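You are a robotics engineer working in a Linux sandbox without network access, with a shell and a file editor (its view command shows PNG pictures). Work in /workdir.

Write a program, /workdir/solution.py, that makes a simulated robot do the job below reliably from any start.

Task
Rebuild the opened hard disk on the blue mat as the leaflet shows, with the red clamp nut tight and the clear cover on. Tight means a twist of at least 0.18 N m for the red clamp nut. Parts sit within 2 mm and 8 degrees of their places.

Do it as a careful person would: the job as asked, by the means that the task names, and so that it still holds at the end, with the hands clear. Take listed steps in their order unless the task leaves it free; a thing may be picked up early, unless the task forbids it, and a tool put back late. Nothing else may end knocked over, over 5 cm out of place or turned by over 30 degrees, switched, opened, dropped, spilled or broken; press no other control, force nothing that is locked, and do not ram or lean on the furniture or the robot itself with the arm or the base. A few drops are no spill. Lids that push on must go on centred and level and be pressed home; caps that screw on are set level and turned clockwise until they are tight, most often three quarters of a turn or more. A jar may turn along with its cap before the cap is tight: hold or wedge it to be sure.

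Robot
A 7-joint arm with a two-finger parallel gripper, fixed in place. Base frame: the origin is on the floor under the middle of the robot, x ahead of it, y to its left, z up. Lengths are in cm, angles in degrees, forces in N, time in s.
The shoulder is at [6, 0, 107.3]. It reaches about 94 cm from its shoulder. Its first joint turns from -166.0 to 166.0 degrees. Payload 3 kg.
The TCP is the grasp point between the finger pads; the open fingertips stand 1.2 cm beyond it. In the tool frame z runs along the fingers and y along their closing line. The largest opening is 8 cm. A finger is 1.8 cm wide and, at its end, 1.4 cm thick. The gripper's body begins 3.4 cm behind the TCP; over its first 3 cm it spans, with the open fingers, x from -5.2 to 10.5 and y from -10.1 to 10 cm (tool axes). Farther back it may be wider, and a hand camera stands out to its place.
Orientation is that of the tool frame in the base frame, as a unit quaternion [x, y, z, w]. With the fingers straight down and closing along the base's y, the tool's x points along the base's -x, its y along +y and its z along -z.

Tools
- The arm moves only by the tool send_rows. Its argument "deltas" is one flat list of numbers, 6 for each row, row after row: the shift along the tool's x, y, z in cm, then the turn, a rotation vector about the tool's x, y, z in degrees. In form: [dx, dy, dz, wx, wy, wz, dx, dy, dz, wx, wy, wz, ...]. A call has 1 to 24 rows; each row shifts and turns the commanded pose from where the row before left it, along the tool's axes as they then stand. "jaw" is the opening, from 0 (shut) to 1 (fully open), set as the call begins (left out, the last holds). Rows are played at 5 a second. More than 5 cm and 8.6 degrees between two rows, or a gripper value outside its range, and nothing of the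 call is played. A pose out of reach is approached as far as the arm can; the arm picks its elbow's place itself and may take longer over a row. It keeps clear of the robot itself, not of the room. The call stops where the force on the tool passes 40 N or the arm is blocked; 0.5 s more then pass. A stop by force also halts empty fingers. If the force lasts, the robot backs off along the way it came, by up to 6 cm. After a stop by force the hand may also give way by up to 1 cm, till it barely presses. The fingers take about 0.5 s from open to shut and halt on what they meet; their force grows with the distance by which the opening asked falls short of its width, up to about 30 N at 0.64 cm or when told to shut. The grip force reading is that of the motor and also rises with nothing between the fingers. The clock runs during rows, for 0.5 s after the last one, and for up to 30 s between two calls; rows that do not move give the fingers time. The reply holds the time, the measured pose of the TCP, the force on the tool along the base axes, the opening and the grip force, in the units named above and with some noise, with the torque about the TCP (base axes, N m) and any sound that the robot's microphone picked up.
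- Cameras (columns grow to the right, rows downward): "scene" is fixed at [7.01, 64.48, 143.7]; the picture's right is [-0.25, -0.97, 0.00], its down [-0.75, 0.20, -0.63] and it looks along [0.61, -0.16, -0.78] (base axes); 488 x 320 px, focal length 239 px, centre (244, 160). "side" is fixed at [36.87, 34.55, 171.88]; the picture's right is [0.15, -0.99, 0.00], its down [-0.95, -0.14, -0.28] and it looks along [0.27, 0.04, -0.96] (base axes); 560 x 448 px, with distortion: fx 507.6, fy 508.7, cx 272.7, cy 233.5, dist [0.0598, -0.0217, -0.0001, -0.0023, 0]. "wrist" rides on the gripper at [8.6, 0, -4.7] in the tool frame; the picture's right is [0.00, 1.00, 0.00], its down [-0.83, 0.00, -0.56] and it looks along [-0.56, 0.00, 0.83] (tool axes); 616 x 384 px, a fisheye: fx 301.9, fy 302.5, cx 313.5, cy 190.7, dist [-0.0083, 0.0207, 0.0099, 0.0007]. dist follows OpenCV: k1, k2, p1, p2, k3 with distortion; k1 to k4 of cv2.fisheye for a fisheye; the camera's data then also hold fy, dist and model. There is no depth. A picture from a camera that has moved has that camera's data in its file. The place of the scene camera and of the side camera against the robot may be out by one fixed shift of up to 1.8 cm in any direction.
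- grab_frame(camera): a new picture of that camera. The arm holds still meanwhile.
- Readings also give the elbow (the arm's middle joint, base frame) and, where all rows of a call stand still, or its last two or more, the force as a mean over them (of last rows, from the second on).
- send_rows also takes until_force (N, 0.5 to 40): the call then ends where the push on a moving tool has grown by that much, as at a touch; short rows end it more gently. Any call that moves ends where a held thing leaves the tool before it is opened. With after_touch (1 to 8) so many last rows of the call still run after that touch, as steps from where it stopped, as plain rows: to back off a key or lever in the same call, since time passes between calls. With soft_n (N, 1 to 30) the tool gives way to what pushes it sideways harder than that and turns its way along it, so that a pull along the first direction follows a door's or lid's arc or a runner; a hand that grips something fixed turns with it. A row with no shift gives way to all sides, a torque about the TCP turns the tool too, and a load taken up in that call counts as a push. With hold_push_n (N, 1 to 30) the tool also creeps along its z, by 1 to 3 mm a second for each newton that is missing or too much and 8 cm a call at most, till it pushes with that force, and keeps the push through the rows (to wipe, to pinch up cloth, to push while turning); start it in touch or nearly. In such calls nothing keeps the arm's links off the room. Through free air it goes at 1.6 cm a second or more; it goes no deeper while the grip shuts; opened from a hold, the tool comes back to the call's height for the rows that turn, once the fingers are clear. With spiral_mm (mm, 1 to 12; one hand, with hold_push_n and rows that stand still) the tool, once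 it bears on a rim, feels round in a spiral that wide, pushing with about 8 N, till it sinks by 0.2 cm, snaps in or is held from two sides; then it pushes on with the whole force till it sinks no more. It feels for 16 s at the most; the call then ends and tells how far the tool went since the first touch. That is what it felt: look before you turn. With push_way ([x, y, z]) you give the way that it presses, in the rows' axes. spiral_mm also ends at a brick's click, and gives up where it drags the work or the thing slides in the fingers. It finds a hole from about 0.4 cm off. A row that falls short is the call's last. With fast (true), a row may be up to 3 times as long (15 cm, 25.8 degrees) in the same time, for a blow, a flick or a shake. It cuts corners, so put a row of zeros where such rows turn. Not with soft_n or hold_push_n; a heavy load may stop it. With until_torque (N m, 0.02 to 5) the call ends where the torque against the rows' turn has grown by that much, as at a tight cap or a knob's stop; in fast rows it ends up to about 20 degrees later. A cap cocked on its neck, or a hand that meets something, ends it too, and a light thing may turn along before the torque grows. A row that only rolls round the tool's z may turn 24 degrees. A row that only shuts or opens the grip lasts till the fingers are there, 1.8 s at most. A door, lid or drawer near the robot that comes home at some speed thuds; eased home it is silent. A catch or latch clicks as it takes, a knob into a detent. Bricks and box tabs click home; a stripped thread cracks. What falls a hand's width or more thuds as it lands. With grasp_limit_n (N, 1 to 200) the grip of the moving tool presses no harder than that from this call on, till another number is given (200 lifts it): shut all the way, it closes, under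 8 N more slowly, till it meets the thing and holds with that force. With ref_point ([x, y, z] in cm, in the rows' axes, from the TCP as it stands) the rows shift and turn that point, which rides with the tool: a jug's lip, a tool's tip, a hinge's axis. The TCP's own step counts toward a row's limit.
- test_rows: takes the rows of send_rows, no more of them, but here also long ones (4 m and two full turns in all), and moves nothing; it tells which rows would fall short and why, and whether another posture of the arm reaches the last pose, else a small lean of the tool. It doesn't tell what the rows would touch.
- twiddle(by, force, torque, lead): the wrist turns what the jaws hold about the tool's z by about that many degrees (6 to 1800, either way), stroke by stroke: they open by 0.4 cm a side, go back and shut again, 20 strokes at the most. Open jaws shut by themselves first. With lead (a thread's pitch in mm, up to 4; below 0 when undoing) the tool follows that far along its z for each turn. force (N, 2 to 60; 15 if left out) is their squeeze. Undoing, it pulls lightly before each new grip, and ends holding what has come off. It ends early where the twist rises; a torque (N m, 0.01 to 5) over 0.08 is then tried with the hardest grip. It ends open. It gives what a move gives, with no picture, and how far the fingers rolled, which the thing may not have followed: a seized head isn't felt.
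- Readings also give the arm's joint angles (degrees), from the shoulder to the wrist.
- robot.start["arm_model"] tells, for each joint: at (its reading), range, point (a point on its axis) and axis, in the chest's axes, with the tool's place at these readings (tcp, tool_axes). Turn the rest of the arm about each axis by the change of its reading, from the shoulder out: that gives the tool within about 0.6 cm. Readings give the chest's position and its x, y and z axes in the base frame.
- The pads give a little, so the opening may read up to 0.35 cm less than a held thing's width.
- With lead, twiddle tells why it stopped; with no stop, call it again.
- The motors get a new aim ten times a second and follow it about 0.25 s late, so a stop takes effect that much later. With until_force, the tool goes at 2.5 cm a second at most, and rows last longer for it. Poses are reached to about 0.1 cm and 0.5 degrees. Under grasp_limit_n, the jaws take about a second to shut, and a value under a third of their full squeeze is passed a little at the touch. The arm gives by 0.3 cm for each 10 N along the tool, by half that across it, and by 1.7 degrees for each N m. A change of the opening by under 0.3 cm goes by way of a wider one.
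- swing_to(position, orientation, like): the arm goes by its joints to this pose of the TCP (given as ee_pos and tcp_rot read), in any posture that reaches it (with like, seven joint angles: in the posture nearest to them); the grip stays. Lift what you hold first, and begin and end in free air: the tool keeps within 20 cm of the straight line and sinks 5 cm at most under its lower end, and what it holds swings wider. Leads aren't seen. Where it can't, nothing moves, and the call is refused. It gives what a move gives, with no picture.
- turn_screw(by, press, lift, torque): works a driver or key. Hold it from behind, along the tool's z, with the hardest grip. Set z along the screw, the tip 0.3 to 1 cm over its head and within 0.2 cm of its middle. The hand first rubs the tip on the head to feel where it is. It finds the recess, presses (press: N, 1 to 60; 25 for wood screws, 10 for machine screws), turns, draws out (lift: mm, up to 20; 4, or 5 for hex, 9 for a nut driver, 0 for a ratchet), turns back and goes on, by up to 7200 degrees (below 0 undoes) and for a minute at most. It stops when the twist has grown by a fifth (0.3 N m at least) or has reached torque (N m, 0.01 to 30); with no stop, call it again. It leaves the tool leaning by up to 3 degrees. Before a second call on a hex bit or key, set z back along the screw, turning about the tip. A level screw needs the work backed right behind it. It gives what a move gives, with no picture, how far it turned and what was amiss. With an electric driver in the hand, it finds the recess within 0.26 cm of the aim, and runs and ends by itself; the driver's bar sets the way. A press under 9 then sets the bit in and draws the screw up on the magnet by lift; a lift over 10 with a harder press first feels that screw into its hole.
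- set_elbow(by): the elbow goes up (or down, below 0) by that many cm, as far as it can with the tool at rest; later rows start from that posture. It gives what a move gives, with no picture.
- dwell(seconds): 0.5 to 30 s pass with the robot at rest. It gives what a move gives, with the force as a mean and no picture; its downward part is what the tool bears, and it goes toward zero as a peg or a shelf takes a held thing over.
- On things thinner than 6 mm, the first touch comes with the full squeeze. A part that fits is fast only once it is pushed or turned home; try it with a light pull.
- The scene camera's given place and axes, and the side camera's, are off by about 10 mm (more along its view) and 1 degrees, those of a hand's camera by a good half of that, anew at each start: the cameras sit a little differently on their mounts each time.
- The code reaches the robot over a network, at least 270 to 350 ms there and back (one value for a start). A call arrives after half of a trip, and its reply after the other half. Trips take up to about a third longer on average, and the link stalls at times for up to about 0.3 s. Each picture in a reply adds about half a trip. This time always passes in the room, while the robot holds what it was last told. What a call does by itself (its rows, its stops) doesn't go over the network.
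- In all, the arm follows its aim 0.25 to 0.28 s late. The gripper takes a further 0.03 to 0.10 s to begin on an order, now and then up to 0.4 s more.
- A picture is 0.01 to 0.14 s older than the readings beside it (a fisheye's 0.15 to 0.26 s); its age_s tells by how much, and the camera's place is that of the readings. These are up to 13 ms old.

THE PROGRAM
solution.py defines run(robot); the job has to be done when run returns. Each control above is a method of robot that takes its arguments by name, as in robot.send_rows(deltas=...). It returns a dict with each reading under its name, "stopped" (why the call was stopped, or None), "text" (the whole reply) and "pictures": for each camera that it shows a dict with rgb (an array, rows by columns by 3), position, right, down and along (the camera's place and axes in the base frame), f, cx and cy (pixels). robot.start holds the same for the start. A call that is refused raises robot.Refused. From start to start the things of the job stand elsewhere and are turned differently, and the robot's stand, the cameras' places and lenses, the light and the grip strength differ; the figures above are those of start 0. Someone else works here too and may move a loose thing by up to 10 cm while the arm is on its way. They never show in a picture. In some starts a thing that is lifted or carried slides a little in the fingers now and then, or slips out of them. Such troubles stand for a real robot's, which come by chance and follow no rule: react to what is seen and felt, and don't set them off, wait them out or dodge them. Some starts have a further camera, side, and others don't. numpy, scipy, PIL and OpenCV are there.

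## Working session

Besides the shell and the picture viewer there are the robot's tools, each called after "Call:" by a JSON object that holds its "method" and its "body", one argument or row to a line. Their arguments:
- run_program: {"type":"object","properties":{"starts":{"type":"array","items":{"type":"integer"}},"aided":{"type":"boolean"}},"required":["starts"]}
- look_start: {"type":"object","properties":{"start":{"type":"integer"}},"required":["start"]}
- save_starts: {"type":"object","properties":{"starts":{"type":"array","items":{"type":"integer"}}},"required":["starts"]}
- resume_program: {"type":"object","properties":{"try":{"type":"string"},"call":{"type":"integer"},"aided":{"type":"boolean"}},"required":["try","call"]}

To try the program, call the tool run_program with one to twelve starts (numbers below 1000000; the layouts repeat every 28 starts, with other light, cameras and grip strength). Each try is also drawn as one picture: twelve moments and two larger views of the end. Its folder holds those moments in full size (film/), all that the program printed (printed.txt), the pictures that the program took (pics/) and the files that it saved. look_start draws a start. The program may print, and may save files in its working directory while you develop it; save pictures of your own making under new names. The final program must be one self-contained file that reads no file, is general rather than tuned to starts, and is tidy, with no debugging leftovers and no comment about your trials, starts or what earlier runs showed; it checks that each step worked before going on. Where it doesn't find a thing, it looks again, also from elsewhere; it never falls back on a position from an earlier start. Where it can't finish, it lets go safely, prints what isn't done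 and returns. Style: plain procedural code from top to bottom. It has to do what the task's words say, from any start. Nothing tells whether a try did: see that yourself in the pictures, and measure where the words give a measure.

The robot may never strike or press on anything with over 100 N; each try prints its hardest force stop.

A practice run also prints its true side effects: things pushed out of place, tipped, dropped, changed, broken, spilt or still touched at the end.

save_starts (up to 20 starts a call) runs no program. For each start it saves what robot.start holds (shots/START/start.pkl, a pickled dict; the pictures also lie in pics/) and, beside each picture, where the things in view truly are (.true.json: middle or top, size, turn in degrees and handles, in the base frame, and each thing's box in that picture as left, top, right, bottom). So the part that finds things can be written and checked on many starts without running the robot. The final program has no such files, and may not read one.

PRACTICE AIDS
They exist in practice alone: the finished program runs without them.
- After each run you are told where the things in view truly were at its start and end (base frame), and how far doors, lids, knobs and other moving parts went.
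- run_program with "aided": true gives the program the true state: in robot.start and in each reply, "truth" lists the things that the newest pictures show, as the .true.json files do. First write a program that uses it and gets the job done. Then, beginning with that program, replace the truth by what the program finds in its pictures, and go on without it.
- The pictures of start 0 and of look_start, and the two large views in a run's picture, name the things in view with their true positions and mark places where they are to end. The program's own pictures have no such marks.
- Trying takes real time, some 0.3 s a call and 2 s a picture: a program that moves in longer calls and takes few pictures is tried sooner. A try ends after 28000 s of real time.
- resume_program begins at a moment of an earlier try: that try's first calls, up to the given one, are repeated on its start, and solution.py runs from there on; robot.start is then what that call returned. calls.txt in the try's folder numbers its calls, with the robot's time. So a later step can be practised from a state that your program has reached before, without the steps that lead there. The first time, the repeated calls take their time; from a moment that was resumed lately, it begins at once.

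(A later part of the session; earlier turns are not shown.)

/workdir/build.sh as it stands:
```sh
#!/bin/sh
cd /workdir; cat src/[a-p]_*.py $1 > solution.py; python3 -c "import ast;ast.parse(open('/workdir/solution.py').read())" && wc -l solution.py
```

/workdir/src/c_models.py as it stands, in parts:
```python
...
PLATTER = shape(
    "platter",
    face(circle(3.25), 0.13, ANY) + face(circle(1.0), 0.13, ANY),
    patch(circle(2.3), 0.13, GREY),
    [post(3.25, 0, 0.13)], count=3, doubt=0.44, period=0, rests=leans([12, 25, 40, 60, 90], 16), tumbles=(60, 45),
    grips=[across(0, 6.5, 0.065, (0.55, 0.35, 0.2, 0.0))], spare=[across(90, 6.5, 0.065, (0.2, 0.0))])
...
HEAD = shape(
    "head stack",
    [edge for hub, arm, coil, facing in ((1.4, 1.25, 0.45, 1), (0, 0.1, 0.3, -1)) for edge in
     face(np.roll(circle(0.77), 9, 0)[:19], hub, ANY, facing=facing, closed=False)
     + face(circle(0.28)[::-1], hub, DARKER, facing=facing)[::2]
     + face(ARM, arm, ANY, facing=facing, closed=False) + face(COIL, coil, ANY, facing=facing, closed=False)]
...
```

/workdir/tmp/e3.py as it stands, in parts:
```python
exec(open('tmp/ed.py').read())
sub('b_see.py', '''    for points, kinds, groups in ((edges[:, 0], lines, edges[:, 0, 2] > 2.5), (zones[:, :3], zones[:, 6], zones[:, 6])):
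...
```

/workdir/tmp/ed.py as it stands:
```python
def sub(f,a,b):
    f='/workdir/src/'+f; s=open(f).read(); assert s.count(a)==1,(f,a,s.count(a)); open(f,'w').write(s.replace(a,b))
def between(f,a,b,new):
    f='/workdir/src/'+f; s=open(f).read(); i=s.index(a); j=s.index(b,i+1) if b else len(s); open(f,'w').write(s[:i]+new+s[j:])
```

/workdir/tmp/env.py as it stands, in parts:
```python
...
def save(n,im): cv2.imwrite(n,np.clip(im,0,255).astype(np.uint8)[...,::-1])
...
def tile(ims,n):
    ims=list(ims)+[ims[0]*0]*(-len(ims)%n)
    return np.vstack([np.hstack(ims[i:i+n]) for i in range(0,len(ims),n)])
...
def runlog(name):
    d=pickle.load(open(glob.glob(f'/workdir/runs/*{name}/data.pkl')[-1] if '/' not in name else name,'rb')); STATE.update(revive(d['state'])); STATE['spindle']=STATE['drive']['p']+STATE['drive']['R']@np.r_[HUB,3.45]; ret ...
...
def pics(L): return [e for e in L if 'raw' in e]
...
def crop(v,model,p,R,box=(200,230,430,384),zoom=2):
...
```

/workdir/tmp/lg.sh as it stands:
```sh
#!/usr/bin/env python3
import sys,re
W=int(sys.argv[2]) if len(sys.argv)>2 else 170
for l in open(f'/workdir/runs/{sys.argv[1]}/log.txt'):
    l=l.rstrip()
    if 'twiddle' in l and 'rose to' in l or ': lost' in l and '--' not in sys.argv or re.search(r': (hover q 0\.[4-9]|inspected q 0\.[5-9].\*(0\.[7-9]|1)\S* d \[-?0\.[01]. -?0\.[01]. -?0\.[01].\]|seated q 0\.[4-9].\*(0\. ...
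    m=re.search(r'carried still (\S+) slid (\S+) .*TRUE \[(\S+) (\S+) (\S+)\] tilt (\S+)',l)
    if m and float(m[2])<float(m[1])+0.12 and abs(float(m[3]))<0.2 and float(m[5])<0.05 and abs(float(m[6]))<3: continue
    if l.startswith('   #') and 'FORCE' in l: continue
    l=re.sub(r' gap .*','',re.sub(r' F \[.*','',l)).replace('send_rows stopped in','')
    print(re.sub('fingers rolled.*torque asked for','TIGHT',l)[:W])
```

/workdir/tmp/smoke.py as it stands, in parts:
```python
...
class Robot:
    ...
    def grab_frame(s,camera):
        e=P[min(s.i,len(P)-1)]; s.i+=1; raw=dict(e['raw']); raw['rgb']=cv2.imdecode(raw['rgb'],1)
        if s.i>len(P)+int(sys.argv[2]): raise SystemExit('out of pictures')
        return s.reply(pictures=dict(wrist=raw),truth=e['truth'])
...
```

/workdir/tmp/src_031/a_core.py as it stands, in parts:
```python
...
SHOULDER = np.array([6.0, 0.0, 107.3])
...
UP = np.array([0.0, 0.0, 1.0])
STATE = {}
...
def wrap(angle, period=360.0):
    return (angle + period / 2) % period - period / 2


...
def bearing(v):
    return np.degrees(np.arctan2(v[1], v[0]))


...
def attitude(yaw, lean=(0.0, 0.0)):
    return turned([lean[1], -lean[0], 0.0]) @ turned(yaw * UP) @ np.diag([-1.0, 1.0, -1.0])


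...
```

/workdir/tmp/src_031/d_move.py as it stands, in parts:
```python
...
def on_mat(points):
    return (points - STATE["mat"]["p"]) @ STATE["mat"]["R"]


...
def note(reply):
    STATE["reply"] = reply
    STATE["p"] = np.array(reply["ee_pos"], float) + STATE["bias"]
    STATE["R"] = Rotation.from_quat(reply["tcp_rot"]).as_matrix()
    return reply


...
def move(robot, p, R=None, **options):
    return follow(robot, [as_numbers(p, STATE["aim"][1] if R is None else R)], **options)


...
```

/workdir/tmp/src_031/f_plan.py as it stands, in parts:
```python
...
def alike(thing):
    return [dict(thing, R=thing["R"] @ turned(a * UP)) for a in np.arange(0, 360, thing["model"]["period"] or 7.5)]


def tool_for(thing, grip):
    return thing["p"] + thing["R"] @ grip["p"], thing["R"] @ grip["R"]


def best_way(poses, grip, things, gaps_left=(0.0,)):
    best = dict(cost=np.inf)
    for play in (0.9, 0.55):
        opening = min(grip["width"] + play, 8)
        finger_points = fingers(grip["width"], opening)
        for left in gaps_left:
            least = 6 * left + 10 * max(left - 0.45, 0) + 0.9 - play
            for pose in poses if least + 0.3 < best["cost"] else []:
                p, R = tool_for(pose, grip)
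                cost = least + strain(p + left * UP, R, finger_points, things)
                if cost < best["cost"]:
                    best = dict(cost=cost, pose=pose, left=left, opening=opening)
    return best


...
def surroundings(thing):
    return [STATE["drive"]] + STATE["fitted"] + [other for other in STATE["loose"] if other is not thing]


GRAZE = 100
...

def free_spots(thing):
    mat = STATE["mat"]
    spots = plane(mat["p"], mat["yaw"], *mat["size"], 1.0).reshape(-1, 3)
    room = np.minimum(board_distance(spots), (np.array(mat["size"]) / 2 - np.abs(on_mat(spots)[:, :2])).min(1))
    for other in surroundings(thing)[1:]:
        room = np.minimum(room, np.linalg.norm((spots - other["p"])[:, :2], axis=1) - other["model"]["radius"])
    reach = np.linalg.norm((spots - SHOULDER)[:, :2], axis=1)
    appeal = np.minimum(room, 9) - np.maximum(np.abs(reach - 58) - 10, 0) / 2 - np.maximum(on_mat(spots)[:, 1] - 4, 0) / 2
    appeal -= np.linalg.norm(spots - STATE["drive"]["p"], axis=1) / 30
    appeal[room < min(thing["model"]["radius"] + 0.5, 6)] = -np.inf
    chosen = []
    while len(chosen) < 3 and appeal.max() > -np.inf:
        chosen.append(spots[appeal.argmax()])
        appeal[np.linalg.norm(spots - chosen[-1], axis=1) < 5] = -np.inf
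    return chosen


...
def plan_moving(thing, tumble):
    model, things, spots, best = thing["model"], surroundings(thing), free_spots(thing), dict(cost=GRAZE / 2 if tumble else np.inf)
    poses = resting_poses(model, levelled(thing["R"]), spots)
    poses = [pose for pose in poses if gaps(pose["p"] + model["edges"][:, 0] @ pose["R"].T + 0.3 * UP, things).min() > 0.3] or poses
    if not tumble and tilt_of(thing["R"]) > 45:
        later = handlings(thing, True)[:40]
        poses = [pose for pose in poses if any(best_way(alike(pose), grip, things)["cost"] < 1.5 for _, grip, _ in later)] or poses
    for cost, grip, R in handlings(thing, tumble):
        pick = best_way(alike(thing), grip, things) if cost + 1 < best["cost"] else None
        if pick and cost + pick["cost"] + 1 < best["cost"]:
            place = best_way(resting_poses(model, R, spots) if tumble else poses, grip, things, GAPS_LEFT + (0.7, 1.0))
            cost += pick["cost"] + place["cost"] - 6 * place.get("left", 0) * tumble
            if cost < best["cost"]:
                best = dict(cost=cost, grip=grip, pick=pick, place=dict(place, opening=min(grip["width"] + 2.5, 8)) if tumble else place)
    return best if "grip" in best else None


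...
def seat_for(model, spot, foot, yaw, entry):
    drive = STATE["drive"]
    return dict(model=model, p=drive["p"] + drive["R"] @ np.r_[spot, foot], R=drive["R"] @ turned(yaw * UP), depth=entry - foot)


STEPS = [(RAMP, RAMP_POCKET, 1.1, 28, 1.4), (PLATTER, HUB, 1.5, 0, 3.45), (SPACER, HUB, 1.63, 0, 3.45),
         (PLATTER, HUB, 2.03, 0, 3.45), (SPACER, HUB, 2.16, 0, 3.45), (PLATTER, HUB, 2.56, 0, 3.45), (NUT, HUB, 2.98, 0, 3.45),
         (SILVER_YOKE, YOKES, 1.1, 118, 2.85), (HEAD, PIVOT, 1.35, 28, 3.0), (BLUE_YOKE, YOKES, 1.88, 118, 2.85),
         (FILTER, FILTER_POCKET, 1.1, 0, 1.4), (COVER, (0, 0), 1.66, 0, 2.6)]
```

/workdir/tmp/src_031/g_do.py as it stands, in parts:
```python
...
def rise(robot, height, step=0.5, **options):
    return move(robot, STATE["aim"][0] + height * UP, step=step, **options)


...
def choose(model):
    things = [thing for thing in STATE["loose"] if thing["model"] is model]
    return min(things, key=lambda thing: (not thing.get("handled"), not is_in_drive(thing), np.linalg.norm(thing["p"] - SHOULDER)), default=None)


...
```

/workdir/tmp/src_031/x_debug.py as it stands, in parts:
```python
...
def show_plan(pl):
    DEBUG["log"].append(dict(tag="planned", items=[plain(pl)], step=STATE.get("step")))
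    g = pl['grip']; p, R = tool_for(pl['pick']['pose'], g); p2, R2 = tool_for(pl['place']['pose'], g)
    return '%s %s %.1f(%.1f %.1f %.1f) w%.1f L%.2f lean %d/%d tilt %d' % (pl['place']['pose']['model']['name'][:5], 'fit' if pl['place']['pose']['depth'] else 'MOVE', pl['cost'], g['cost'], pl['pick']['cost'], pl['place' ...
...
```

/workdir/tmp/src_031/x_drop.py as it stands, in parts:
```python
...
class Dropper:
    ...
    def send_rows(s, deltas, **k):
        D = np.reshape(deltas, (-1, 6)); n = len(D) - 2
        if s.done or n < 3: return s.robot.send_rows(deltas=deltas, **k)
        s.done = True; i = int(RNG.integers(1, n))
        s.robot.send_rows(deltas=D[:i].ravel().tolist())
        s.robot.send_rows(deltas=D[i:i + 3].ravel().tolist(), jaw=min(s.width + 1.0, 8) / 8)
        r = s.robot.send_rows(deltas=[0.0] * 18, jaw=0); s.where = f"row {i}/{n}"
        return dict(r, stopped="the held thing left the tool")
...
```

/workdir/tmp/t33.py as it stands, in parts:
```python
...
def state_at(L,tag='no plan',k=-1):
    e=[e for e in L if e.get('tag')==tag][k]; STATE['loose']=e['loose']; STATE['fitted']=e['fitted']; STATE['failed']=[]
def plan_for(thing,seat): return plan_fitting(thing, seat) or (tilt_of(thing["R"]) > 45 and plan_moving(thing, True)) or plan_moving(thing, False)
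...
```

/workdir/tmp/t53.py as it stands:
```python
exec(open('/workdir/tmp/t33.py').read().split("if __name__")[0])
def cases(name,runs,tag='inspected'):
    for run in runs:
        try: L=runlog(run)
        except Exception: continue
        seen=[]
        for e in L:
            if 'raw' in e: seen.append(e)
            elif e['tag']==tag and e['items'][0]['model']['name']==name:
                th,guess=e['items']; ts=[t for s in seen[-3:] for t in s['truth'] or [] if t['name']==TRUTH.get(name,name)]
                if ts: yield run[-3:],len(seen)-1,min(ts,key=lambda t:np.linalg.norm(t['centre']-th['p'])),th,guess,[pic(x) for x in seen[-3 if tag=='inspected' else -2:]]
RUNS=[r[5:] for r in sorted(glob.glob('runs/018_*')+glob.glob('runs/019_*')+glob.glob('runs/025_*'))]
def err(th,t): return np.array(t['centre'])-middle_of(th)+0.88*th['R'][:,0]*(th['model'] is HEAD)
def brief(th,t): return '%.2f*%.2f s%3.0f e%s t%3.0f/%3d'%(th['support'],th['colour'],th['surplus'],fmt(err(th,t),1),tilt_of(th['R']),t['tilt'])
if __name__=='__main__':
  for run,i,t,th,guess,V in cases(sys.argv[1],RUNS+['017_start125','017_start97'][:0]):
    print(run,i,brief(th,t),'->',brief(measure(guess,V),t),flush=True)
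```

View /workdir/tmp/a.png

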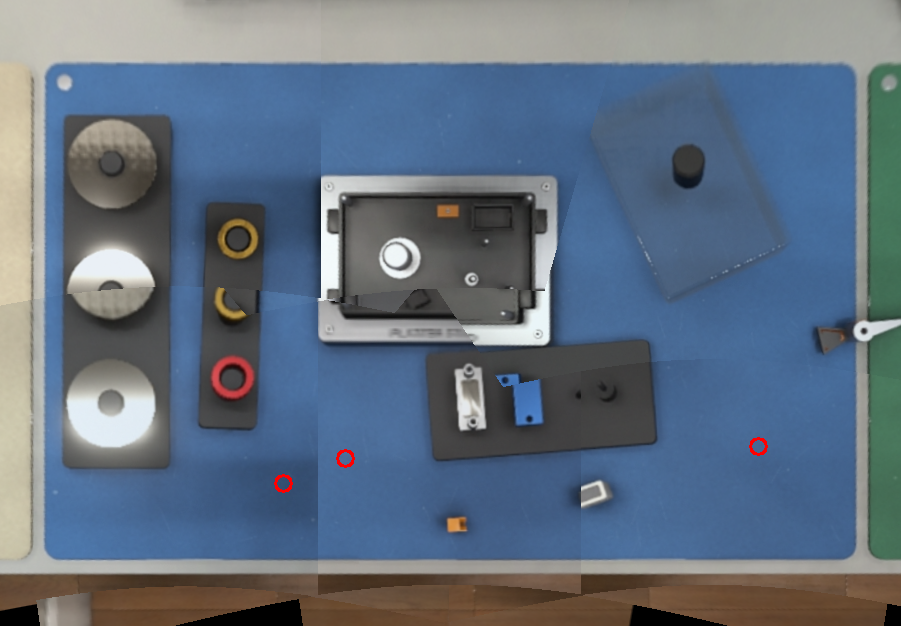

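```bash
cd /workdir; cat > tmp/e4.py <<'EOF'
exec(open('tmp/ed.py').read())
sub('f_plan.py', 'def free_spots(thing):', 'def free_spots(thing, count):')
sub('f_plan.py', 'while len(chosen) < 3 and', 'while len(chosen) < count and')
sub('f_plan.py', '''    model, things, spots, best = thing["model"], surroundings(thing), free_spots(thing), dict(cost=GRAZE / 2 if tumble else np.inf)
''', '''    model, things, best = thing["model"], surroundings(thing), dict(cost=GRAZE / 2 if tumble else np.inf)
    spots = free_spots(thing, 12 if tumble else 3)
''')
sub('f_plan.py', 'thing["model"]["period"] or 7.5)', 'thing["model"]["period"] or 3.75)')
EOF
python3 tmp/e4.py; cat > tmp/t65.py <<'EOF'
exec(open('/workdir/tmp/t33.py').read().split("if __name__")[0])
L=runlog('031_start251'); state_at(L,'plan',-1); th=choose(HEAD)
t0=time.time(); pl=plan_for(th,seat_for(*STEPS[8])); print(show_plan(pl),on_mat(pl['place']['pose']['p']),time.time()-t0)
state_at(L,'plan',3); 
for k in range(len([e for e in L if e.get('tag')=='plan'])):
    state_at(L,'plan',k)
    if len(STATE['fitted'])==1: break
th=choose(PLATTER); t0=time.time(); pl=plan_for(th,seat_for(*STEPS[1])); D=STATE['drive']; p,R=tool_for(pl['place']['pose'],pl['grip']); print(show_plan(pl),wrap(bearing(D['R'].T@R[:,1]),180),pl['place']['opening'],time.time()-t0)
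EOF
python3 tmp/t65.py; ps aux | grep t63 | head -3; cat tmp/o1.txt | tail -3 | cut -c1-200; cat tmp/t50.py tmp/t51.py
```

```text
head  MOVE -22.8(7.3 0.2 1.1) w1.6 L0.00 lean 24/80 tilt 73 [27.48 -5.41  4.3 ] 0.3732151985168457
platt fit 2.1(0.0 0.0 2.1) w6.5 L0.30 lean 0/0 tilt 0 48.74999999999997 7.4 7.914435625076294
agent    14049  0.0  0.0   4320  2628 ?        S    03:57   0:00 grep t63
233 36 orange ramp was [12] 39s []
233 156 head stack was [11] 83s []
234 68 spacer ring was [12] 7s []
exec(open('/workdir/tmp/t33.py').read().split("if __name__")[0])
def overlap(m,g):
    out=[]
    for s in (1,-1):
        P=g['p']+block(np.arange(-0.875,0.9,0.05),[s*(g['width']/2-0.07)],np.arange(-0.575,1.2,0.05))@g['R'].T
        L=m['lumps']; d=np.abs(P[:,None]-L[:,:3]); ins=(d[...,2]<L[:,5])&np.where(L[:,6]>0,np.hypot(d[...,0],d[...,1])<L[:,6],(d[...,0]<L[:,3])&(d[...,1]<L[:,4]))
        out.append(ins.any(1).sum()*0.0025)
    return min(out)
CASES=[(RAMP,ON_SIDE),(RAMP,ON_END),(RAMP,ON_END.T),(RAMP,OVERTURNED),(FILTER,ON_SIDE),(FILTER,ON_END),(FILTER,OVERTURNED),(SILVER_YOKE,OVERTURNED),(SILVER_YOKE,ON_SIDE),(BLUE_YOKE,OVERTURNED),(BLUE_YOKE,ON_SIDE),
 (HEAD,OVERTURNED),(HEAD,turned([0,-7.4,0])@ON_SIDE),(SPACER,ON_SIDE),(NUT,ON_SIDE),(PLATTER,ON_SIDE)]
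if __name__=='__main__':
  L=runlog('025_start188'); state_at(L); STATE['loose']=[]
  for m,R0 in CASES:
    seat=seat_for(*[s for s in STEPS if s[0] is m][0]); line=''; t0=time.time()
    for yaw in (0,70):
        R=turned(yaw*UP)@R0; p=STATE['mat']['p']+STATE['mat']['R']@[18,-2,0]; th=dict(model=m,p=p-lowest(m,R)*UP,R=R); STATE['loose']=[th]
        pl=plan_for(th,seat); line+=' | '+(show_plan(pl)[6:]+' A%.2f'%overlap(m,pl['grip']) if pl else 'NONE')
    print(m['name'][:6],'%3.0f'%tilt_of(R0),line,'%.0fs'%(time.time()-t0),flush=True)
exec(open('/workdir/tmp/t50.py').read().split("\nif __name__")[0])
def chain(th,seat):
    line=''
    for i in range(5):
        STATE['loose']=[o for o in STATE['loose'] if not o.get('me')]+[th]; th['me']=1
        pl=plan_for(th,seat)
        if not pl: return line+' NONE'
        s=show_plan(pl).split(); line+=' | %s %.0f %s %s t%s A%.2f'%('fit' if 'fit' in s else 'mv',pl['cost'],' '.join(s[-6:-4]),s[-3],s[-1],overlap(th['model'],pl['grip']))
        if pl['place']['pose']['depth']: return line
        m=th['model']; R=levelled(pl['place']['pose']['R']); q=posed(pl['place']['pose'],R)
        th=dict(model=m,R=R,p=np.r_[q['p'][:2],STATE['mat']['p'][2]-lowest(m,R)])
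    return line+' LONG'
if __name__=='__main__':
  L=runlog('025_start188'); state_at(L); STATE['loose']=[]; F=STATE['fitted']
  for m,R0 in CASES[int(sys.argv[1])::2]:
    n=[i for i,s in enumerate(STEPS) if s[0] is m][0]; seat=seat_for(*STEPS[n]); STATE['fitted']=F[:n]
    for yaw in (0,70):
        t0=time.time(); R=turned(yaw*UP)@R0; p=STATE['mat']['p']+STATE['mat']['R']@[18,-2,0]; th=dict(model=m,p=p-lowest(m,R)*UP,R=R)
        print(m['name'][:6],'%3.0f'%tilt_of(R0),chain(th,seat),'%.0fs'%(time.time()-t0),flush=True)
```

```bash
cd /workdir; python3 - <<'EOF'
exec(open('tmp/ed.py').read())
sub('f_plan.py', '+ 0.9 - play', '+ (0.9 - play) / 2')
EOF
python3 tmp/t65.py; for s in 239 244 225; do echo == $s; tmp/lg.sh 031_start$s 125 | grep -v "DROPPED\|searched 12\|red clam: seated\|^   #.*left the tool" | cut -d' ' -f1,3- ; done
```

```text
head  MOVE -22.8(7.3 0.2 1.1) w1.6 L0.00 lean 24/80 tilt 73 [27.48 -5.41  4.3 ] 0.3648183345794678
platt fit 2.1(0.0 0.0 2.1) w6.5 L0.30 lean 0/0 tilt 0 48.74999999999997 7.4 7.547665357589722
== 239
95 p16 orange r: inspected q 0.01*0.00 TRUE [-5.6 -1.0 0.1] z 75.9 tilt 0/0 d [-0.02 -1.77 -0.02] r [-0 0 -18]
187 p33 orange r: inspected q 0.02*0.00 TRUE [1.2 2.2 -0.8] z 75.9 tilt 0/180 d [0.24 1.03 1.87] r [30 177 0]
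266 p48 orange r: carried still 0.85 slid 0.85 n 34 [-0.00 -0.01 -0.01] TRUE [-0.06 -0.04 -0.26] tilt 3
403 p69 platter: inspected q 0.85*0.95 TRUE [-0.0 0.1 0.2] z 77.3 tilt 0/0 d [-0.01 0.01 -0.01] r [-0 -0 -0]
479 p82 spacer r: inspected q 0.76*0.89 d [-0.38 -0.06 1.32] r [0 0 -0]
552 p93 platter: lowered [-0.01 -0.02 -0.59] 0.60
566 p95 platter: seated q 0.75*0.97 d [-0.01 0.03 -0.53] r [0 -0 0]
570 p96 platter: inspected q 0.78*0.98 d [-0.01 0.02 -0.52] r [0 -0 -0]
628 p108 platter: inspected q 0.89*0.95 TRUE [-0.1 0.1 0.2] z 76.7 tilt 153/27 d [-0.01 0.00 -0.01] r [-0 -0 -0]
647 p111 platter: carried still 0.81 slid 0.82 n 62 [0.00 0.00 -0.00] TRUE [0.03 -0.01 -0.22] tilt 179
669 p113 platter: seated q 0.78*0.99 TRUE [-0.1 0.1 0.1] z 77.8 tilt 180/0 d [0.02 0.03 -0.01] r [0 -0 0]
680 p116 red clam: inspected q 0.93*1.00 TRUE [-0.1 0.1 0.2] z 77.4 tilt 0/0 d [0.02 0.02 0.03] r [0 0 -0]
705 p121 red clam: inspected q 0.89*1.00 TRUE [-0.0 0.0 0.1] z 76.0 tilt 19/18 d [-0.32 -0.50 -0.02] r [12 14 -0]
888 p136 silver y: inspected q 0.81*0.84 d [0.75 -0.96 0.08] r [-0 0 6]
1121 p177 head sta: inspected q 0.83*0.93 d [-1.89 0.03 -0.50] r [0 -0 22]
1121 p177 head sta: plan head  MOVE 2.8(1.1 1.8 0.0) w1.6 L0.00 lean 0/0 tilt 0
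1243 p196 blue yok: inspected q 0.30*0.95 TRUE [1.6 2.8 1.1] z 76.5 tilt 32/10 d [-0.37 -1.52 -0.44] r [-6 -8 -6]
1306 p208 blue yok: inspected q 0.74*1.00 TRUE [-0.0 0.1 0.2] z 76.5 tilt 32/32 d [-0.01 -0.02 -0.01] r [1 -0 -0]
1306 p208 blue yok: plan blue  MOVE 3.0(0.1 2.9 0.0) w2.0 L0.00 lean 31/0 tilt 0
1350 p214 blue yok: inspected q 0.82*0.98 TRUE [-0.1 -0.0 0.3] z 75.5 tilt 0/5 d [-0.01 0.02 -0.09] r [4 1 -0]
1366 p217 blue yok: carried still 0.87 slid 0.87 n 62 [-0.00 0.00 0.00] TRUE [0.08 0.08 -0.23] tilt 4
1463 p233 clear co: carried still 0.19 slid 0.25 n 41 [-0.01 0.01 -0.38] TRUE [-0.35 0.11 -0.07] tilt 3
1472 p233 clear co: lowered [0.01 -0.17 -0.79] 0.48
1474 p233 clear co: lowered [0.00 -0.03 -0.13] 0.35
1476 p233 clear co: lowered [-0.02 -0.08 -0.10] 0.25
1478 p233 clear co: lowered [0.00 0.00 -0.01] 0.24
== 244
131 p21 orange r: inspected q 0.01*0.00 TRUE [11.9 -3.0 1.0] z 76.8 tilt 90/0 d [-0.02 -1.76 -0.60] r [0 0 -18]
206 p33 orange r: inspected q 0.88*1.00 TRUE [-0.1 0.1 0.0] z 76.8 tilt 90/90 d [1.25 -0.76 0.01] r [0 -179 -0]
224 p37 orange r: all round q 0.78*0.99 TRUE [-0.1 0.1 0.0] z 76.8 tilt 90/90 d [1.26 -0.75 -0.02] r [-180 -0 2]
224 p37 orange r: plan orang MOVE 104.2(0.1 104.0 0.1) w1.4 L0.00 lean 0/0 tilt 90
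252 p41 orange r: inspected q 0.89*1.00 TRUE [-0.1 0.1 0.0] z 76.8 tilt 90/90 d [-1.28 0.75 0.00] r [-180 0 1]
275 p45 orange r: all round q 0.83*1.00 TRUE [-0.1 0.1 0.1] z 76.8 tilt 90/90 d [-1.29 0.74 -0.02] r [180 -0 1]
275 p45 orange r: plan orang MOVE 107.1(0.1 107.0 0.0) w1.4 L0.00 lean 0/0 tilt 90
301 p46 orange r: missed 
318 p49 orange r: inspected q 0.93*1.00 TRUE [-0.1 0.0 0.1] z 76.8 tilt 90/90 d [1.11 -0.44 -0.00] r [-180 0 -3]
341 p53 orange r: all round q 0.84*0.98 TRUE [-0.1 0.0 0.1] z 76.8 tilt 90/90 d [1.12 -0.43 -0.00] r [-180 -0 -2]
341 p53 orange r: plan orang MOVE 9.0(2.5 6.4 0.1) w1.4 L0.00 lean 0/0 tilt 90
392 p59 orange r: inspected q 0.89*1.00 TRUE [-0.1 0.1 0.0] z 75.7 tilt 90/90 d [-1.49 0.44 0.01] r [-180 0 3]
416 p63 orange r: all round q 0.85*1.00 TRUE [-0.1 0.0 0.1] z 75.7 tilt 90/90 d [-1.49 0.44 -0.00] r [-180 0 2]
416 p63 orange r: plan orang MOVE -14.9(3.9 0.6 0.7) w1.4 L0.00 lean 20/49 tilt 19
545 p82 platter: inspected q 0.91*1.00 TRUE [-0.1 -0.0 0.1] z 76.6 tilt 24/24 d [0.50 -1.36 0.75] r [14 20 -1]
842 p127 red clam: inspected q 0.92*1.00 TRUE [-0.1 0.0 0.0] z 76.3 tilt 20/20 d [-0.64 0.74 0.26] r [-14 -14 0]
1028 p142 silver y: inspected q 0.72*1.00 TRUE [-0.1 0.3 0.7] z 76.0 tilt 20/159 d [1.25 -0.13 0.07] r [155 -38 -7]
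1105 p154 silver y: inspected q 0.85*0.67 TRUE [-0.0 0.1 0.1] z 76.0 tilt 20/20 d [0.01 0.02 -0.03] r [-0 -0 -0]
1285 p183 white fi: inspected q 0.12*0.14 TRUE [9.7 -3.8 -0.9] z 76.0 tilt 0/180 d [-1.51 -0.06 2.10] r [178 25 -0]
1341 p195 white fi: plan white MOVE 2.4(0.5 2.0 0.0) w2.6 L0.00 lean 0/0 tilt 0
1361 p198 white fi: carried still 0.24 slid 0.88 n 47 [0.00 -0.00 -0.14] TRUE [-0.05 0.06 0.01] tilt -0
1463 p214 clear co: inspected q 0.57*1.00 TRUE [-0.0 0.1 0.1] z 78.7 tilt 9/9 d [0.67 0.16 0.85] r [-5 -7 -12]
1506 p219 clear co: seated q 0.49*0.99 TRUE [-0.2 0.1 0.1] z 79.0 tilt 0/5 d [0.28 0.16 -0.05] r [-2 5 -2]
== 225
102 p17 orange r: hover q 0.01*0.00 TRUE [4.8 -3.8 0.0] z 75.9 tilt 0/0 d [-0.02 0.01 0.00] r [0 0 -0]
112 p20 orange r: inspected q 0.03*0.00 TRUE [6.0 -2.5 0.0] z 75.9 tilt 0/0 d [0.07 -1.81 0.00] r [-0 -0 -17]
202 p37 orange r: inspected q 0.06*0.00 TRUE [0.1 2.0 -0.5] z 75.9 tilt 0/0 d [-1.39 0.26 0.01] r [0 -0 9]
401 p70 spacer r: inspected q 0.86*1.00 TRUE [0.1 -0.1 0.0] z 77.1 tilt 27/27 d [1.38 0.88 1.28] r [2 27 0]
420 p73 spacer r: carried still 0.68 slid 0.62 n 16 [0.00 -0.00 -0.01] TRUE [-0.21 -0.07 -0.05] tilt 1
426 p73 spacer r: lowered [-0.03 -0.09 -0.48] 1.16
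428 p73 spacer r: lowered [-0.04 -0.05 -0.05] 1.11
579 p99 platter: inspected q 0.94*0.99 TRUE [0.0 -0.1 0.1] z 76.1 tilt 16/16 d [-0.25 0.11 0.35] r [-11 -11 0]
800 p120 silver y: carried still 0.41 slid 0.92 n 84 [-0.01 -0.01 -0.26] TRUE [0.06 0.10 0.18] tilt -0
857 p130 head sta: inspected q 0.16*0.05 TRUE [-1.1 3.0 -0.9] z 75.9 tilt 0/0 d [0.14 0.58 0.47] r [-0 0 -11]
963 p150 blue yok: inspected q 0.80*1.00 TRUE [0.1 -0.0 0.1] z 76.9 tilt 0/4 d [-0.06 0.01 0.07] r [4 1 -0]
995 p155 blue yok: inspected q 0.21*0.54 TRUE [1.2 -0.5 0.4] z 75.9 tilt 16/0 d [0.75 0.99 -0.48] r [-4 -0 11]
1056 p167 blue yok: inspected q 0.87*1.00 TRUE [-0.0 -0.1 0.1] z 75.9 tilt 16/16 d [0.00 0.04 -0.00] r [1 -0 -0]
1056 p167 blue yok: plan blue  MOVE 3.0(1.2 1.8 0.0) w4.6 L0.00 lean 16/0 tilt 0
1170 p186 white fi: inspected q 0.22*0.56 TRUE [-4.8 2.0 1.2] z 77.3 tilt 9/165 d [-0.69 -0.76 1.27] r [-165 -23 11]
1230 p198 white fi: inspected q 0.91*1.00 TRUE [0.0 -0.1 0.1] z 77.3 tilt 9/9 d [-0.01 -0.01 -0.03] r [0 0 -0]
```

```bash
cd /workdir; awk '$1>=520 && $1<=630 || /^   #2[3-6][0-9] /' runs/031_start239/log.txt | cut -c1-200; cat > tmp/t66.py <<'EOF'
exec(open('/workdir/tmp/t53.py').read().split("\nif __name__")[0])
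L=runlog('031_start239'); P=pics(L)
save('tmp/a.png',tile([pic(P[i])['rgb'] for i in (92,93,94,97)],2))
EOF
python3 tmp/t66.py
```

```text
527 #249 p90 platter: inspected q 0.82*0.98 d [-0.01 0.01 -0.02] r [-0 -0 0] 
527 #249 p90 platter: plan platt fit 1.1(1.0 0.0 0.1) w6.5 L0.00 lean 0/0 tilt 0 
532 #251 p91 platter: hover q 0.84*0.96 d [-0.01 -0.01 0.00] r [-0 0 0] 
537 #255 p92 platter: gripped TRUE [-0.03 0.04 -0.24] tilt 1 gap 6.3 F [-0.0 0.0 -0.2] 
542 #258 p93 platter: carried still 0.79 slid 0.76 n 56 [-0.00 0.01 0.00] TRUE [-0.03 0.09 -0.18] tilt 1 gap 6.3 F [-0.1 0.2 -0.4] 
   #264 send_rows stopped in row 10: FORCE at [59.36, 32.91, 79.18] F [1.3, -0.4, 0.2] gap 6.29 
552 #264 p93 platter: lowered [-0.01 -0.02 -0.59] 0.60 gap 6.29 F [1.3 -0.4 0.2] 
554 #265 p93 platter: lowered [-0.01 0.00 -0.58] 0.02 gap 6.29 F [-2.9 -0.8 2.3] 
566 #273 p95 platter: seated q 0.75*0.97 d [-0.01 0.03 -0.53] r [0 -0 0] 
570 #275 p96 platter: inspected q 0.78*0.98 d [-0.01 0.02 -0.52] r [0 -0 -0] 
603 #293 p105 platter: searched 12 
628 #299 p108 platter: inspected q 0.89*0.95 TRUE [-0.1 0.1 0.2] z 76.7 tilt 153/27 d [-0.01 0.00 -0.01] r [-0 -0 -0] 
628 #299 p108 platter: plan platt fit 3.7(3.0 0.7 0.0) w6.5 L0.00 lean 26/0 tilt 0 
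```

View /workdir/tmp/a.png

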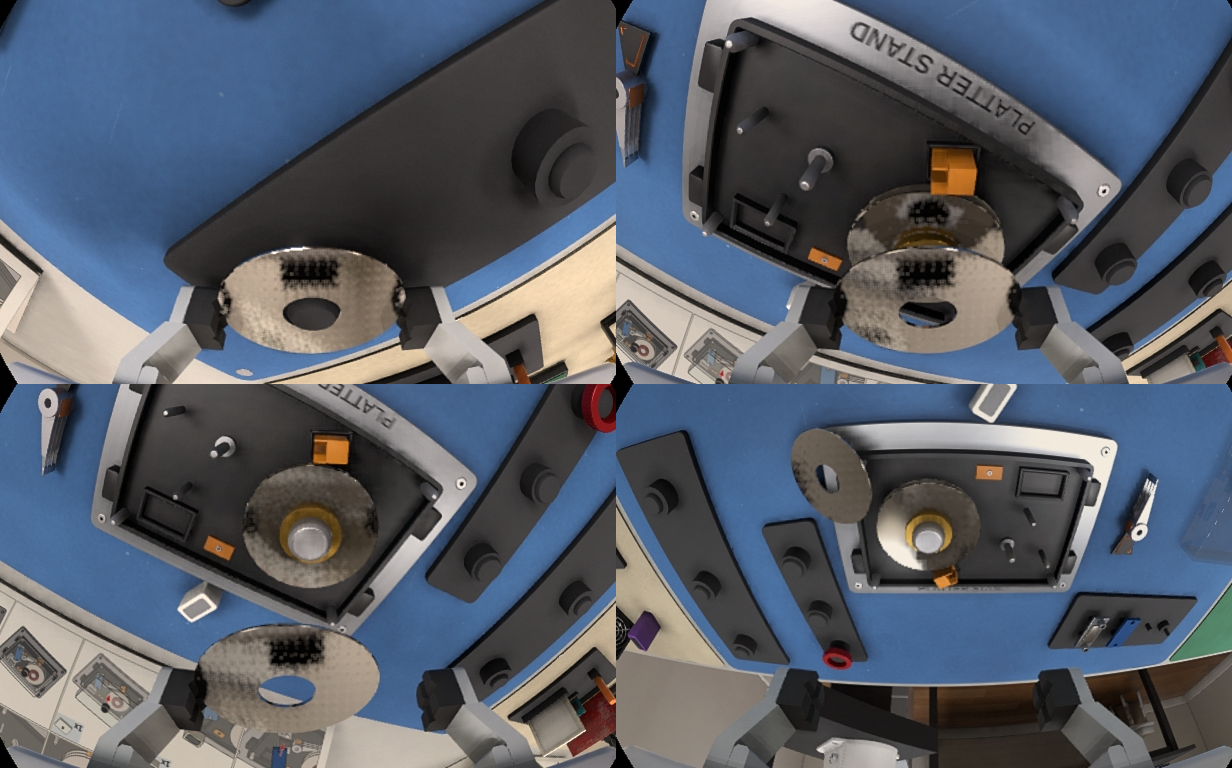

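```bash
cd /workdir; cat src/x_retreat.py; cat > tmp/t66.py <<'EOF'
exec(open('/workdir/tmp/t53.py').read().split("\nif __name__")[0])
L=runlog('031_start239'); P=pics(L)
save('tmp/a.png',tile([crop(pic(P[i]),None,0,0,(140,240,320,384),4) for i in (93,94)],2))
EOF
python3 tmp/t66.py; grep -h "passed its limit" runs/0{18,19,25,30,31}_*/log.txt | cut -c1-200
```

```text
def fmt(a, n=2): return "[" + " ".join(f"{x:.{n}f}" for x in np.ravel(a)) + "]"
def log(*a): pass
def run(robot):
    STATE["bias"] = np.zeros(3); note(robot.start); p, R = STATE["aim"] = STATE["p"], STATE["R"]
    def tilt():
        t = robot.grab_frame(camera="wrist")["truth"]; return [(x["centre"][2], x["tilt"]) for x in t if x["name"] == "platter" and np.linalg.norm(np.array(x["centre"][:2]) - p[:2]) < 2]
    set_jaw(robot, 7.05)
    for options in ({}, dict(soft_n=1)):
        for height in (0.5, 1.0, 3.15):
            out = []
            for i in range(8):
                start = STATE["p"]; move(robot, STATE["aim"][0] + height * UP, step=0.5, **options); out.append(((STATE["p"] - start) @ R)[1])
                settle(robot, p + height * UP, R, 0.04); rise(robot, -height, 0.2, until_force=3, soft_n=1)
            print(options, height, fmt(out), tilt())
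   #231 send_rows stopped in row 1: the force on the tool passed its limit at 40 N (the readings are from after the stop) at [52.7, 39.45, 78.95] F [-0.4, -0.4, 0.3] gap 2.0 
   #195 send_rows stopped in row 1: the force on the tool passed its limit at 40 N (the readings are from after the stop) at [38.84, 60.28, 77.88] F [-0.6, -1.0, -1.4] gap 7.1 
```

View /workdir/tmp/a.png

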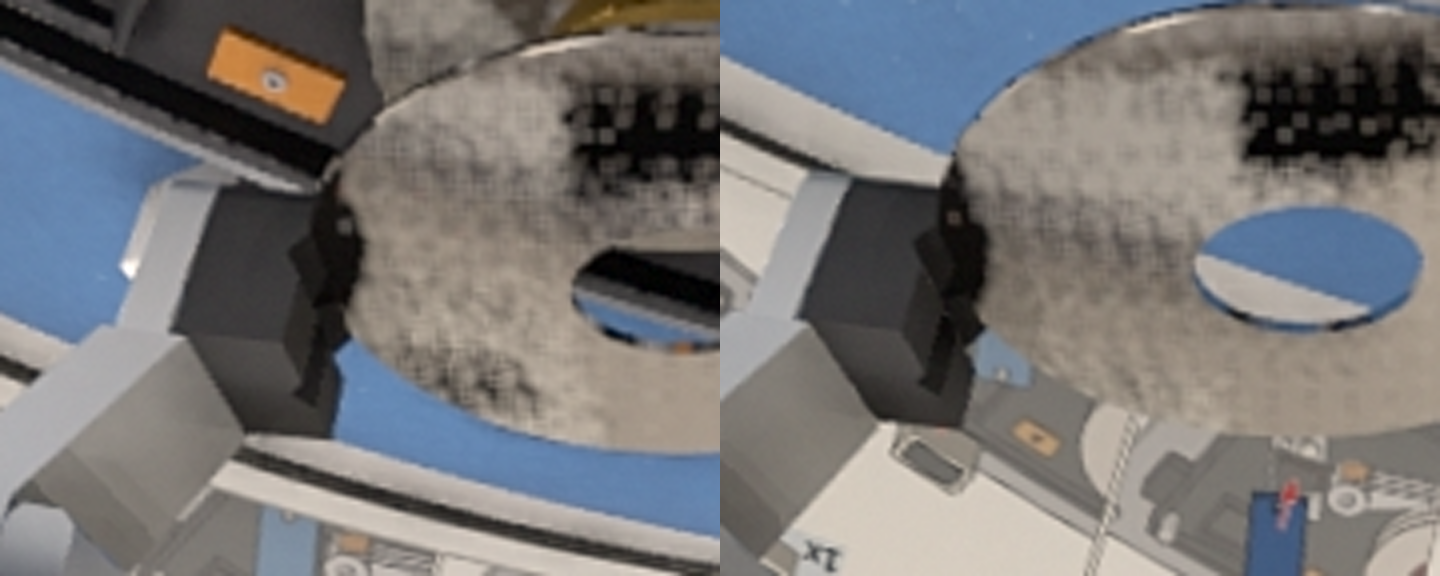

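```bash
cd /workdir; cat > src/x_stick.py <<'EOF'

import pickle, os, time
def fmt(a, n=2): return "[" + " ".join(f"{x:.{n}f}" for x in np.ravel(a)) + "]"
def log(*a): pass
def run(robot):
    STATE["bias"] = np.zeros(3); note(robot.start); STATE["aim"] = STATE["p"], STATE["R"]
    ts = [t for t in robot.start["truth"] if t["name"] == "platter"]
    t = min(ts, key=lambda t: np.linalg.norm(np.array(t["centre"]) - SHOULDER)); c = np.array(t["centre"], float)
    yaw = bearing(c - SHOULDER) + 45
    move(robot, np.r_[STATE["p"][:2], 100]); move(robot, c + 12 * UP, attitude(yaw), jaw=1); move(robot, c + 3 * UP, still=2)
    rng = np.random.default_rng(int(os.getcwd().split("start")[-1].split("/")[0]))
    t0 = time.time()
    for limit in (200, 12):
        bad = 0; gapsseen = []; N = 90
        for i in range(N):
            depth = rng.uniform(0.3, 0.75); R = attitude(yaw + rng.uniform(-12, 12), rng.normal(0, 1, 2)); p = c + (1.2 - depth) * UP + np.r_[rng.normal(0, 0.04, 2), 0]
            move(robot, p, R, step=0.5, still=2)
            note(robot.send_rows(deltas=[0.0] * 6 * 6, jaw=0, grasp_limit_n=limit)); g = STATE["reply"]["finger_gap"]; gf = STATE["reply"]["grip_force"]
            rise(robot, 0.15); rise(robot, -0.25)
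            r = note(robot.send_rows(deltas=[0.0] * 6 * 4, jaw=7.4 / 8)); F = np.array(r.get("mean force") or r["force"]) @ R
            gapsseen.append(g)
            if r["stopped"] or abs(F[1]) > 3 or r["finger_gap"] < 7.25:
                bad += 1; print(limit, i, "depth %.2f" % depth, "gap", g, gf, "->", r["finger_gap"], fmt(F, 1), r["stopped"])
                r = note(robot.send_rows(deltas=[0.0] * 6 * 4, jaw=1)); print("    full", r["finger_gap"], fmt(np.array(r.get("mean force") or r["force"]) @ R, 1), r["stopped"])
                STATE["aim"] = STATE["p"], STATE["R"]
        print("limit", limit, "bad", bad, "of", N, "gap", np.percentile(gapsseen, [0, 50, 100]), "grip", gf, time.time() - t0)
EOF
./build.sh src/x_stick.py
```

```text
1373 solution.py
```

Call:
{"method": "run_program", "body": {
  "starts": [239,233],
  "aided": true
}}

```text
start 239: the program ran to its end; ended at 2111 s after 903 calls; force stops 0; side effects: disk platter is still touched; picture: runs/032_start239/film.png
truly, at the start (base frame, cm): platter middle [47.1, 50.2, 77.3], turned -45.0 degrees; spacer ring middle [49.9, 37.7, 77.2], turned -40.0 degrees; platter middle [40.3, 43.6, 77.3], turned -45.0 degrees; spacer ring middle [46.0, 33.2, 77.2], turned -40.0 degrees; platter middle [33.5, 36.9, 77.3], turned -45.0 degrees; orange head ramp middle [52.9, 17.8, 75.9], turned 177.0 degrees; silver magnet yoke middle [62.4, 12.9, 77.1], turned -49.0 degrees; head stack middle [71.3, 22.1, 75.9], turned -134.0 degrees; blue magnet yoke middle [65.2, 9.7, 76.9], turned -49.0 degrees; white air filter middle [67.5, 36.2, 76.0], turned 17.0 degrees; clear service cover middle [83.1, 16.2, 77.3], turned -138.0 degrees; red clamp nut middle [42.2, 28.7, 77.4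], turned -40.0 degrees; parts board middle [66.2, 8.5, 76.4], turned -49.0 degrees; ring board middle [46.0, 33.2, 76.2], turned -40.0 degrees; platter board middle [40.3, 43.6, 76.4], turned -45.0 degrees
truly, at the end (base frame, cm): platter middle [49.0, 47.2, 77.3], turned -61.0 degrees; spacer ring middle [49.9, 37.7, 77.2], turned -40.0 degrees; platter middle [40.8, 41.9, 77.3], turned -56.0 degrees; spacer ring middle [46.0, 33.2, 77.2], turned -40.0 degrees; platter middle [32.9, 36.7, 77.5], turned -55.0 degrees; orange head ramp middle [52.9, 17.8, 75.9], turned 177.0 degrees; silver magnet yoke middle [62.4, 12.9, 77.1], turned -49.0 degrees; head stack middle [71.3, 22.1, 75.9], turned -134.0 degrees; blue magnet yoke middle [65.2, 9.7, 76.9], turned -49.0 degrees; white air filter middle [67.5, 36.2, 76.0], turned 17.0 degrees; clear service cover middle [83.1, 16.2, 77.3], turned -138.0 degrees; red clamp nut middle [42.2, 28.7, 77.4], turned -40.0 degrees; platter board middle [41.0, 42.0, 76.4], turned -57.0 degrees; ring board middle [46.0, 33.2, 76.2], turned -40.0 degrees; purple cache battery middle [23.0, 49.9, 77.3], turned -57.0 degrees; orange boot stick middle [30.6, 59.0, 78.2], turned -45.0 degrees
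limit 200 bad 0 of 90 gap [6.13  6.205 6.38 ] grip 39.5 1005.2068681716919
limit 12 bad 0 of 90 gap [6.12 6.18 6.23] grip 11.1 2401.1832094192505

start 233: the program ran to its end; ended at 2184 s after 903 calls; force stops 0; side effects: disk platter is still touched; picture: runs/032_start233/film.png
truly, at the start (base frame, cm): platter middle [17.4, 64.5, 77.3], turned 0.0 degrees; spacer ring middle [27.6, 56.6, 77.2], turned 7.0 degrees; platter middle [17.3, 55.0, 77.3], turned 0.0 degrees; spacer ring middle [28.3, 50.7, 77.2], turned 7.0 degrees; platter middle [17.3, 45.5, 77.3], turned 0.0 degrees; orange head ramp middle [37.5, 43.9, 75.9], turned -18.0 degrees; silver magnet yoke middle [51.0, 44.7, 77.1], turned 9.0 degrees; head stack middle [56.6, 38.2, 76.0], turned -52.0 degrees; blue magnet yoke middle [55.1, 45.4, 76.9], turned 9.0 degrees; white air filter middle [30.2, 74.1, 76.0], turned -75.0 degrees; clear service cover middle [63.5, 64.5, 77.3], turned -160.0 degrees; red clamp nut middle [28.9, 44.9, 77.4], turned 7.0 degrees; ring board middle [28.3, 50.7, 76.2], turned 7.0 degrees; platter board middle [17.3, 55.0, 76.4], turned 0.0 degrees; purple cache battery middle [1.0, 46.5, 77.3], turned -12.0 degrees; parts board middle [56.7, 45.7, 76.4], turned 9.0 degrees
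truly, at the end (base frame, cm): platter middle [19.5, 64.1, 77.3], turned -8.0 degrees; spacer ring middle [27.6, 56.6, 77.2], turned 7.0 degrees; platter middle [18.1, 54.8, 77.3], turned 6.0 degrees; spacer ring middle [28.3, 50.7, 77.2], turned 7.0 degrees; platter middle [16.4, 45.4, 77.4], turned -22.0 degrees; orange head ramp middle [37.5, 43.9, 75.9], turned -18.0 degrees; silver magnet yoke middle [51.0, 44.7, 77.1], turned 9.0 degrees; head stack middle [56.6, 38.2, 76.0], turned -52.0 degrees; blue magnet yoke middle [55.1, 45.4, 76.9], turned 9.0 degrees; white air filter middle [30.2, 74.1, 76.0], turned -75.0 degrees; clear service cover middle [63.5, 64.5, 77.3], turned -160.0 degrees; red clamp nut middle [28.9, 44.9, 77.4], turned 7.0 degrees; platter board middle [18.0, 54.8, 76.4], turned -9.0 degrees; ring board middle [28.3, 50.7, 76.2], turned 7.0 degrees; purple cache battery middle [1.0, 46.5, 77.3], turned -12.0 degrees; orange boot stick middle [-0.1, 58.4, 78.2], turned 0.0 degrees
limit 200 bad 0 of 90 gap [6.2  6.29 6.39] grip 41.7 960.8589251041412
limit 12 bad 0 of 90 gap [6.22 6.25 6.3 ] grip 12.0 2279.180248260498
```

```bash
cd /workdir; cat > src/x_stick.py <<'EOF'

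import pickle, os, time
def fmt(a, n=2): return "[" + " ".join(f"{x:.{n}f}" for x in np.ravel(a)) + "]"
def log(*a): pass
def run(robot):
    STATE["bias"] = np.zeros(3); note(robot.start); STATE["aim"] = STATE["p"], STATE["R"]
    number = int(os.getcwd().split("start")[-1].split("/")[0]); rng = np.random.default_rng(number)
    def true(near, truth=None):
        ts = [t for t in truth or robot.grab_frame(camera="wrist")["truth"] if t["name"] == "platter"]
        t = min(ts, key=lambda t: np.linalg.norm(np.array(t["centre"]) - near)); return np.array(t["centre"], float), t
    c, t = true(SHOULDER, robot.start["truth"]); z0 = c[2]
    yaw = bearing(c - SHOULDER) + 45
    move(robot, np.r_[STATE["p"][:2], 100]); move(robot, c + 12 * UP, attitude(yaw), jaw=1); move(robot, c + 3 * UP, still=2)
    t0 = time.time(); limit = (200, 200, 10)[(number // 28) % 3]; bad = 0; rows = []
    while time.time() - t0 < 780:
        depth = rng.uniform(0.2, 0.85); a = yaw + rng.uniform(-15, 15); lean = rng.normal(0, 1.0, 2); R = attitude(a, lean); p = np.r_[c[:2], z0 + 1.2 - depth] + np.r_[rng.normal(0, 0.03, 2), 0]
        move(robot, p, R, step=0.5, still=1); y0 = t["yaw"]
        note(robot.send_rows(deltas=[0.0] * 6 * 2, jaw=0, grasp_limit_n=limit)); g = STATE["reply"]["finger_gap"]; gf = STATE["reply"]["grip_force"]; d = z0 + 1.2 - STATE["p"][2]
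        r = note(robot.send_rows(deltas=[0.0] * 6 * 1, jaw=1))
        c, t = true(c); off = (c - STATE["p"]) @ R; stuck = abs(off[1]) > 0.45
        rows.append((limit, d, a - y0, a - t["yaw"], g, gf, off[0], off[1], c[2] - z0, t["tilt"], stuck))
        if stuck:
            bad += 1; line = "STUCK %d depth %.2f yaw %.0f->%.0f gap %.2f off %s tilt %s" % (len(rows), d, (a - y0) % 30, (a - t["yaw"]) % 30, g, fmt(off), t["tilt"])
            for dz in (0.2, 0.3, 0.4):
                rise(robot, -dz, 0.1, until_force=25); F = STATE["reply"]["force"][2]; move(robot, STATE["aim"][0] - 0.0 * UP + R[:, 1] * np.sign(off[1]) * 0.3); c, t = true(c); o = ((c - STATE["p"]) @ R)[1]; line += " | %.1f F%.0f o%.2f" % (dz, F, o)
                if abs(o) < abs(off[1]) - 0.17: break
            else: print(line, "KEPT"); break
            print(line); move(robot, np.r_[c[:2], z0 + 0.7], R)
    pickle.dump(rows, open("rows.pkl", "wb")); print("limit", limit, "bad", bad, "of", len(rows))
EOF
./build.sh src/x_stick.py
```

```text
1376 solution.py
```

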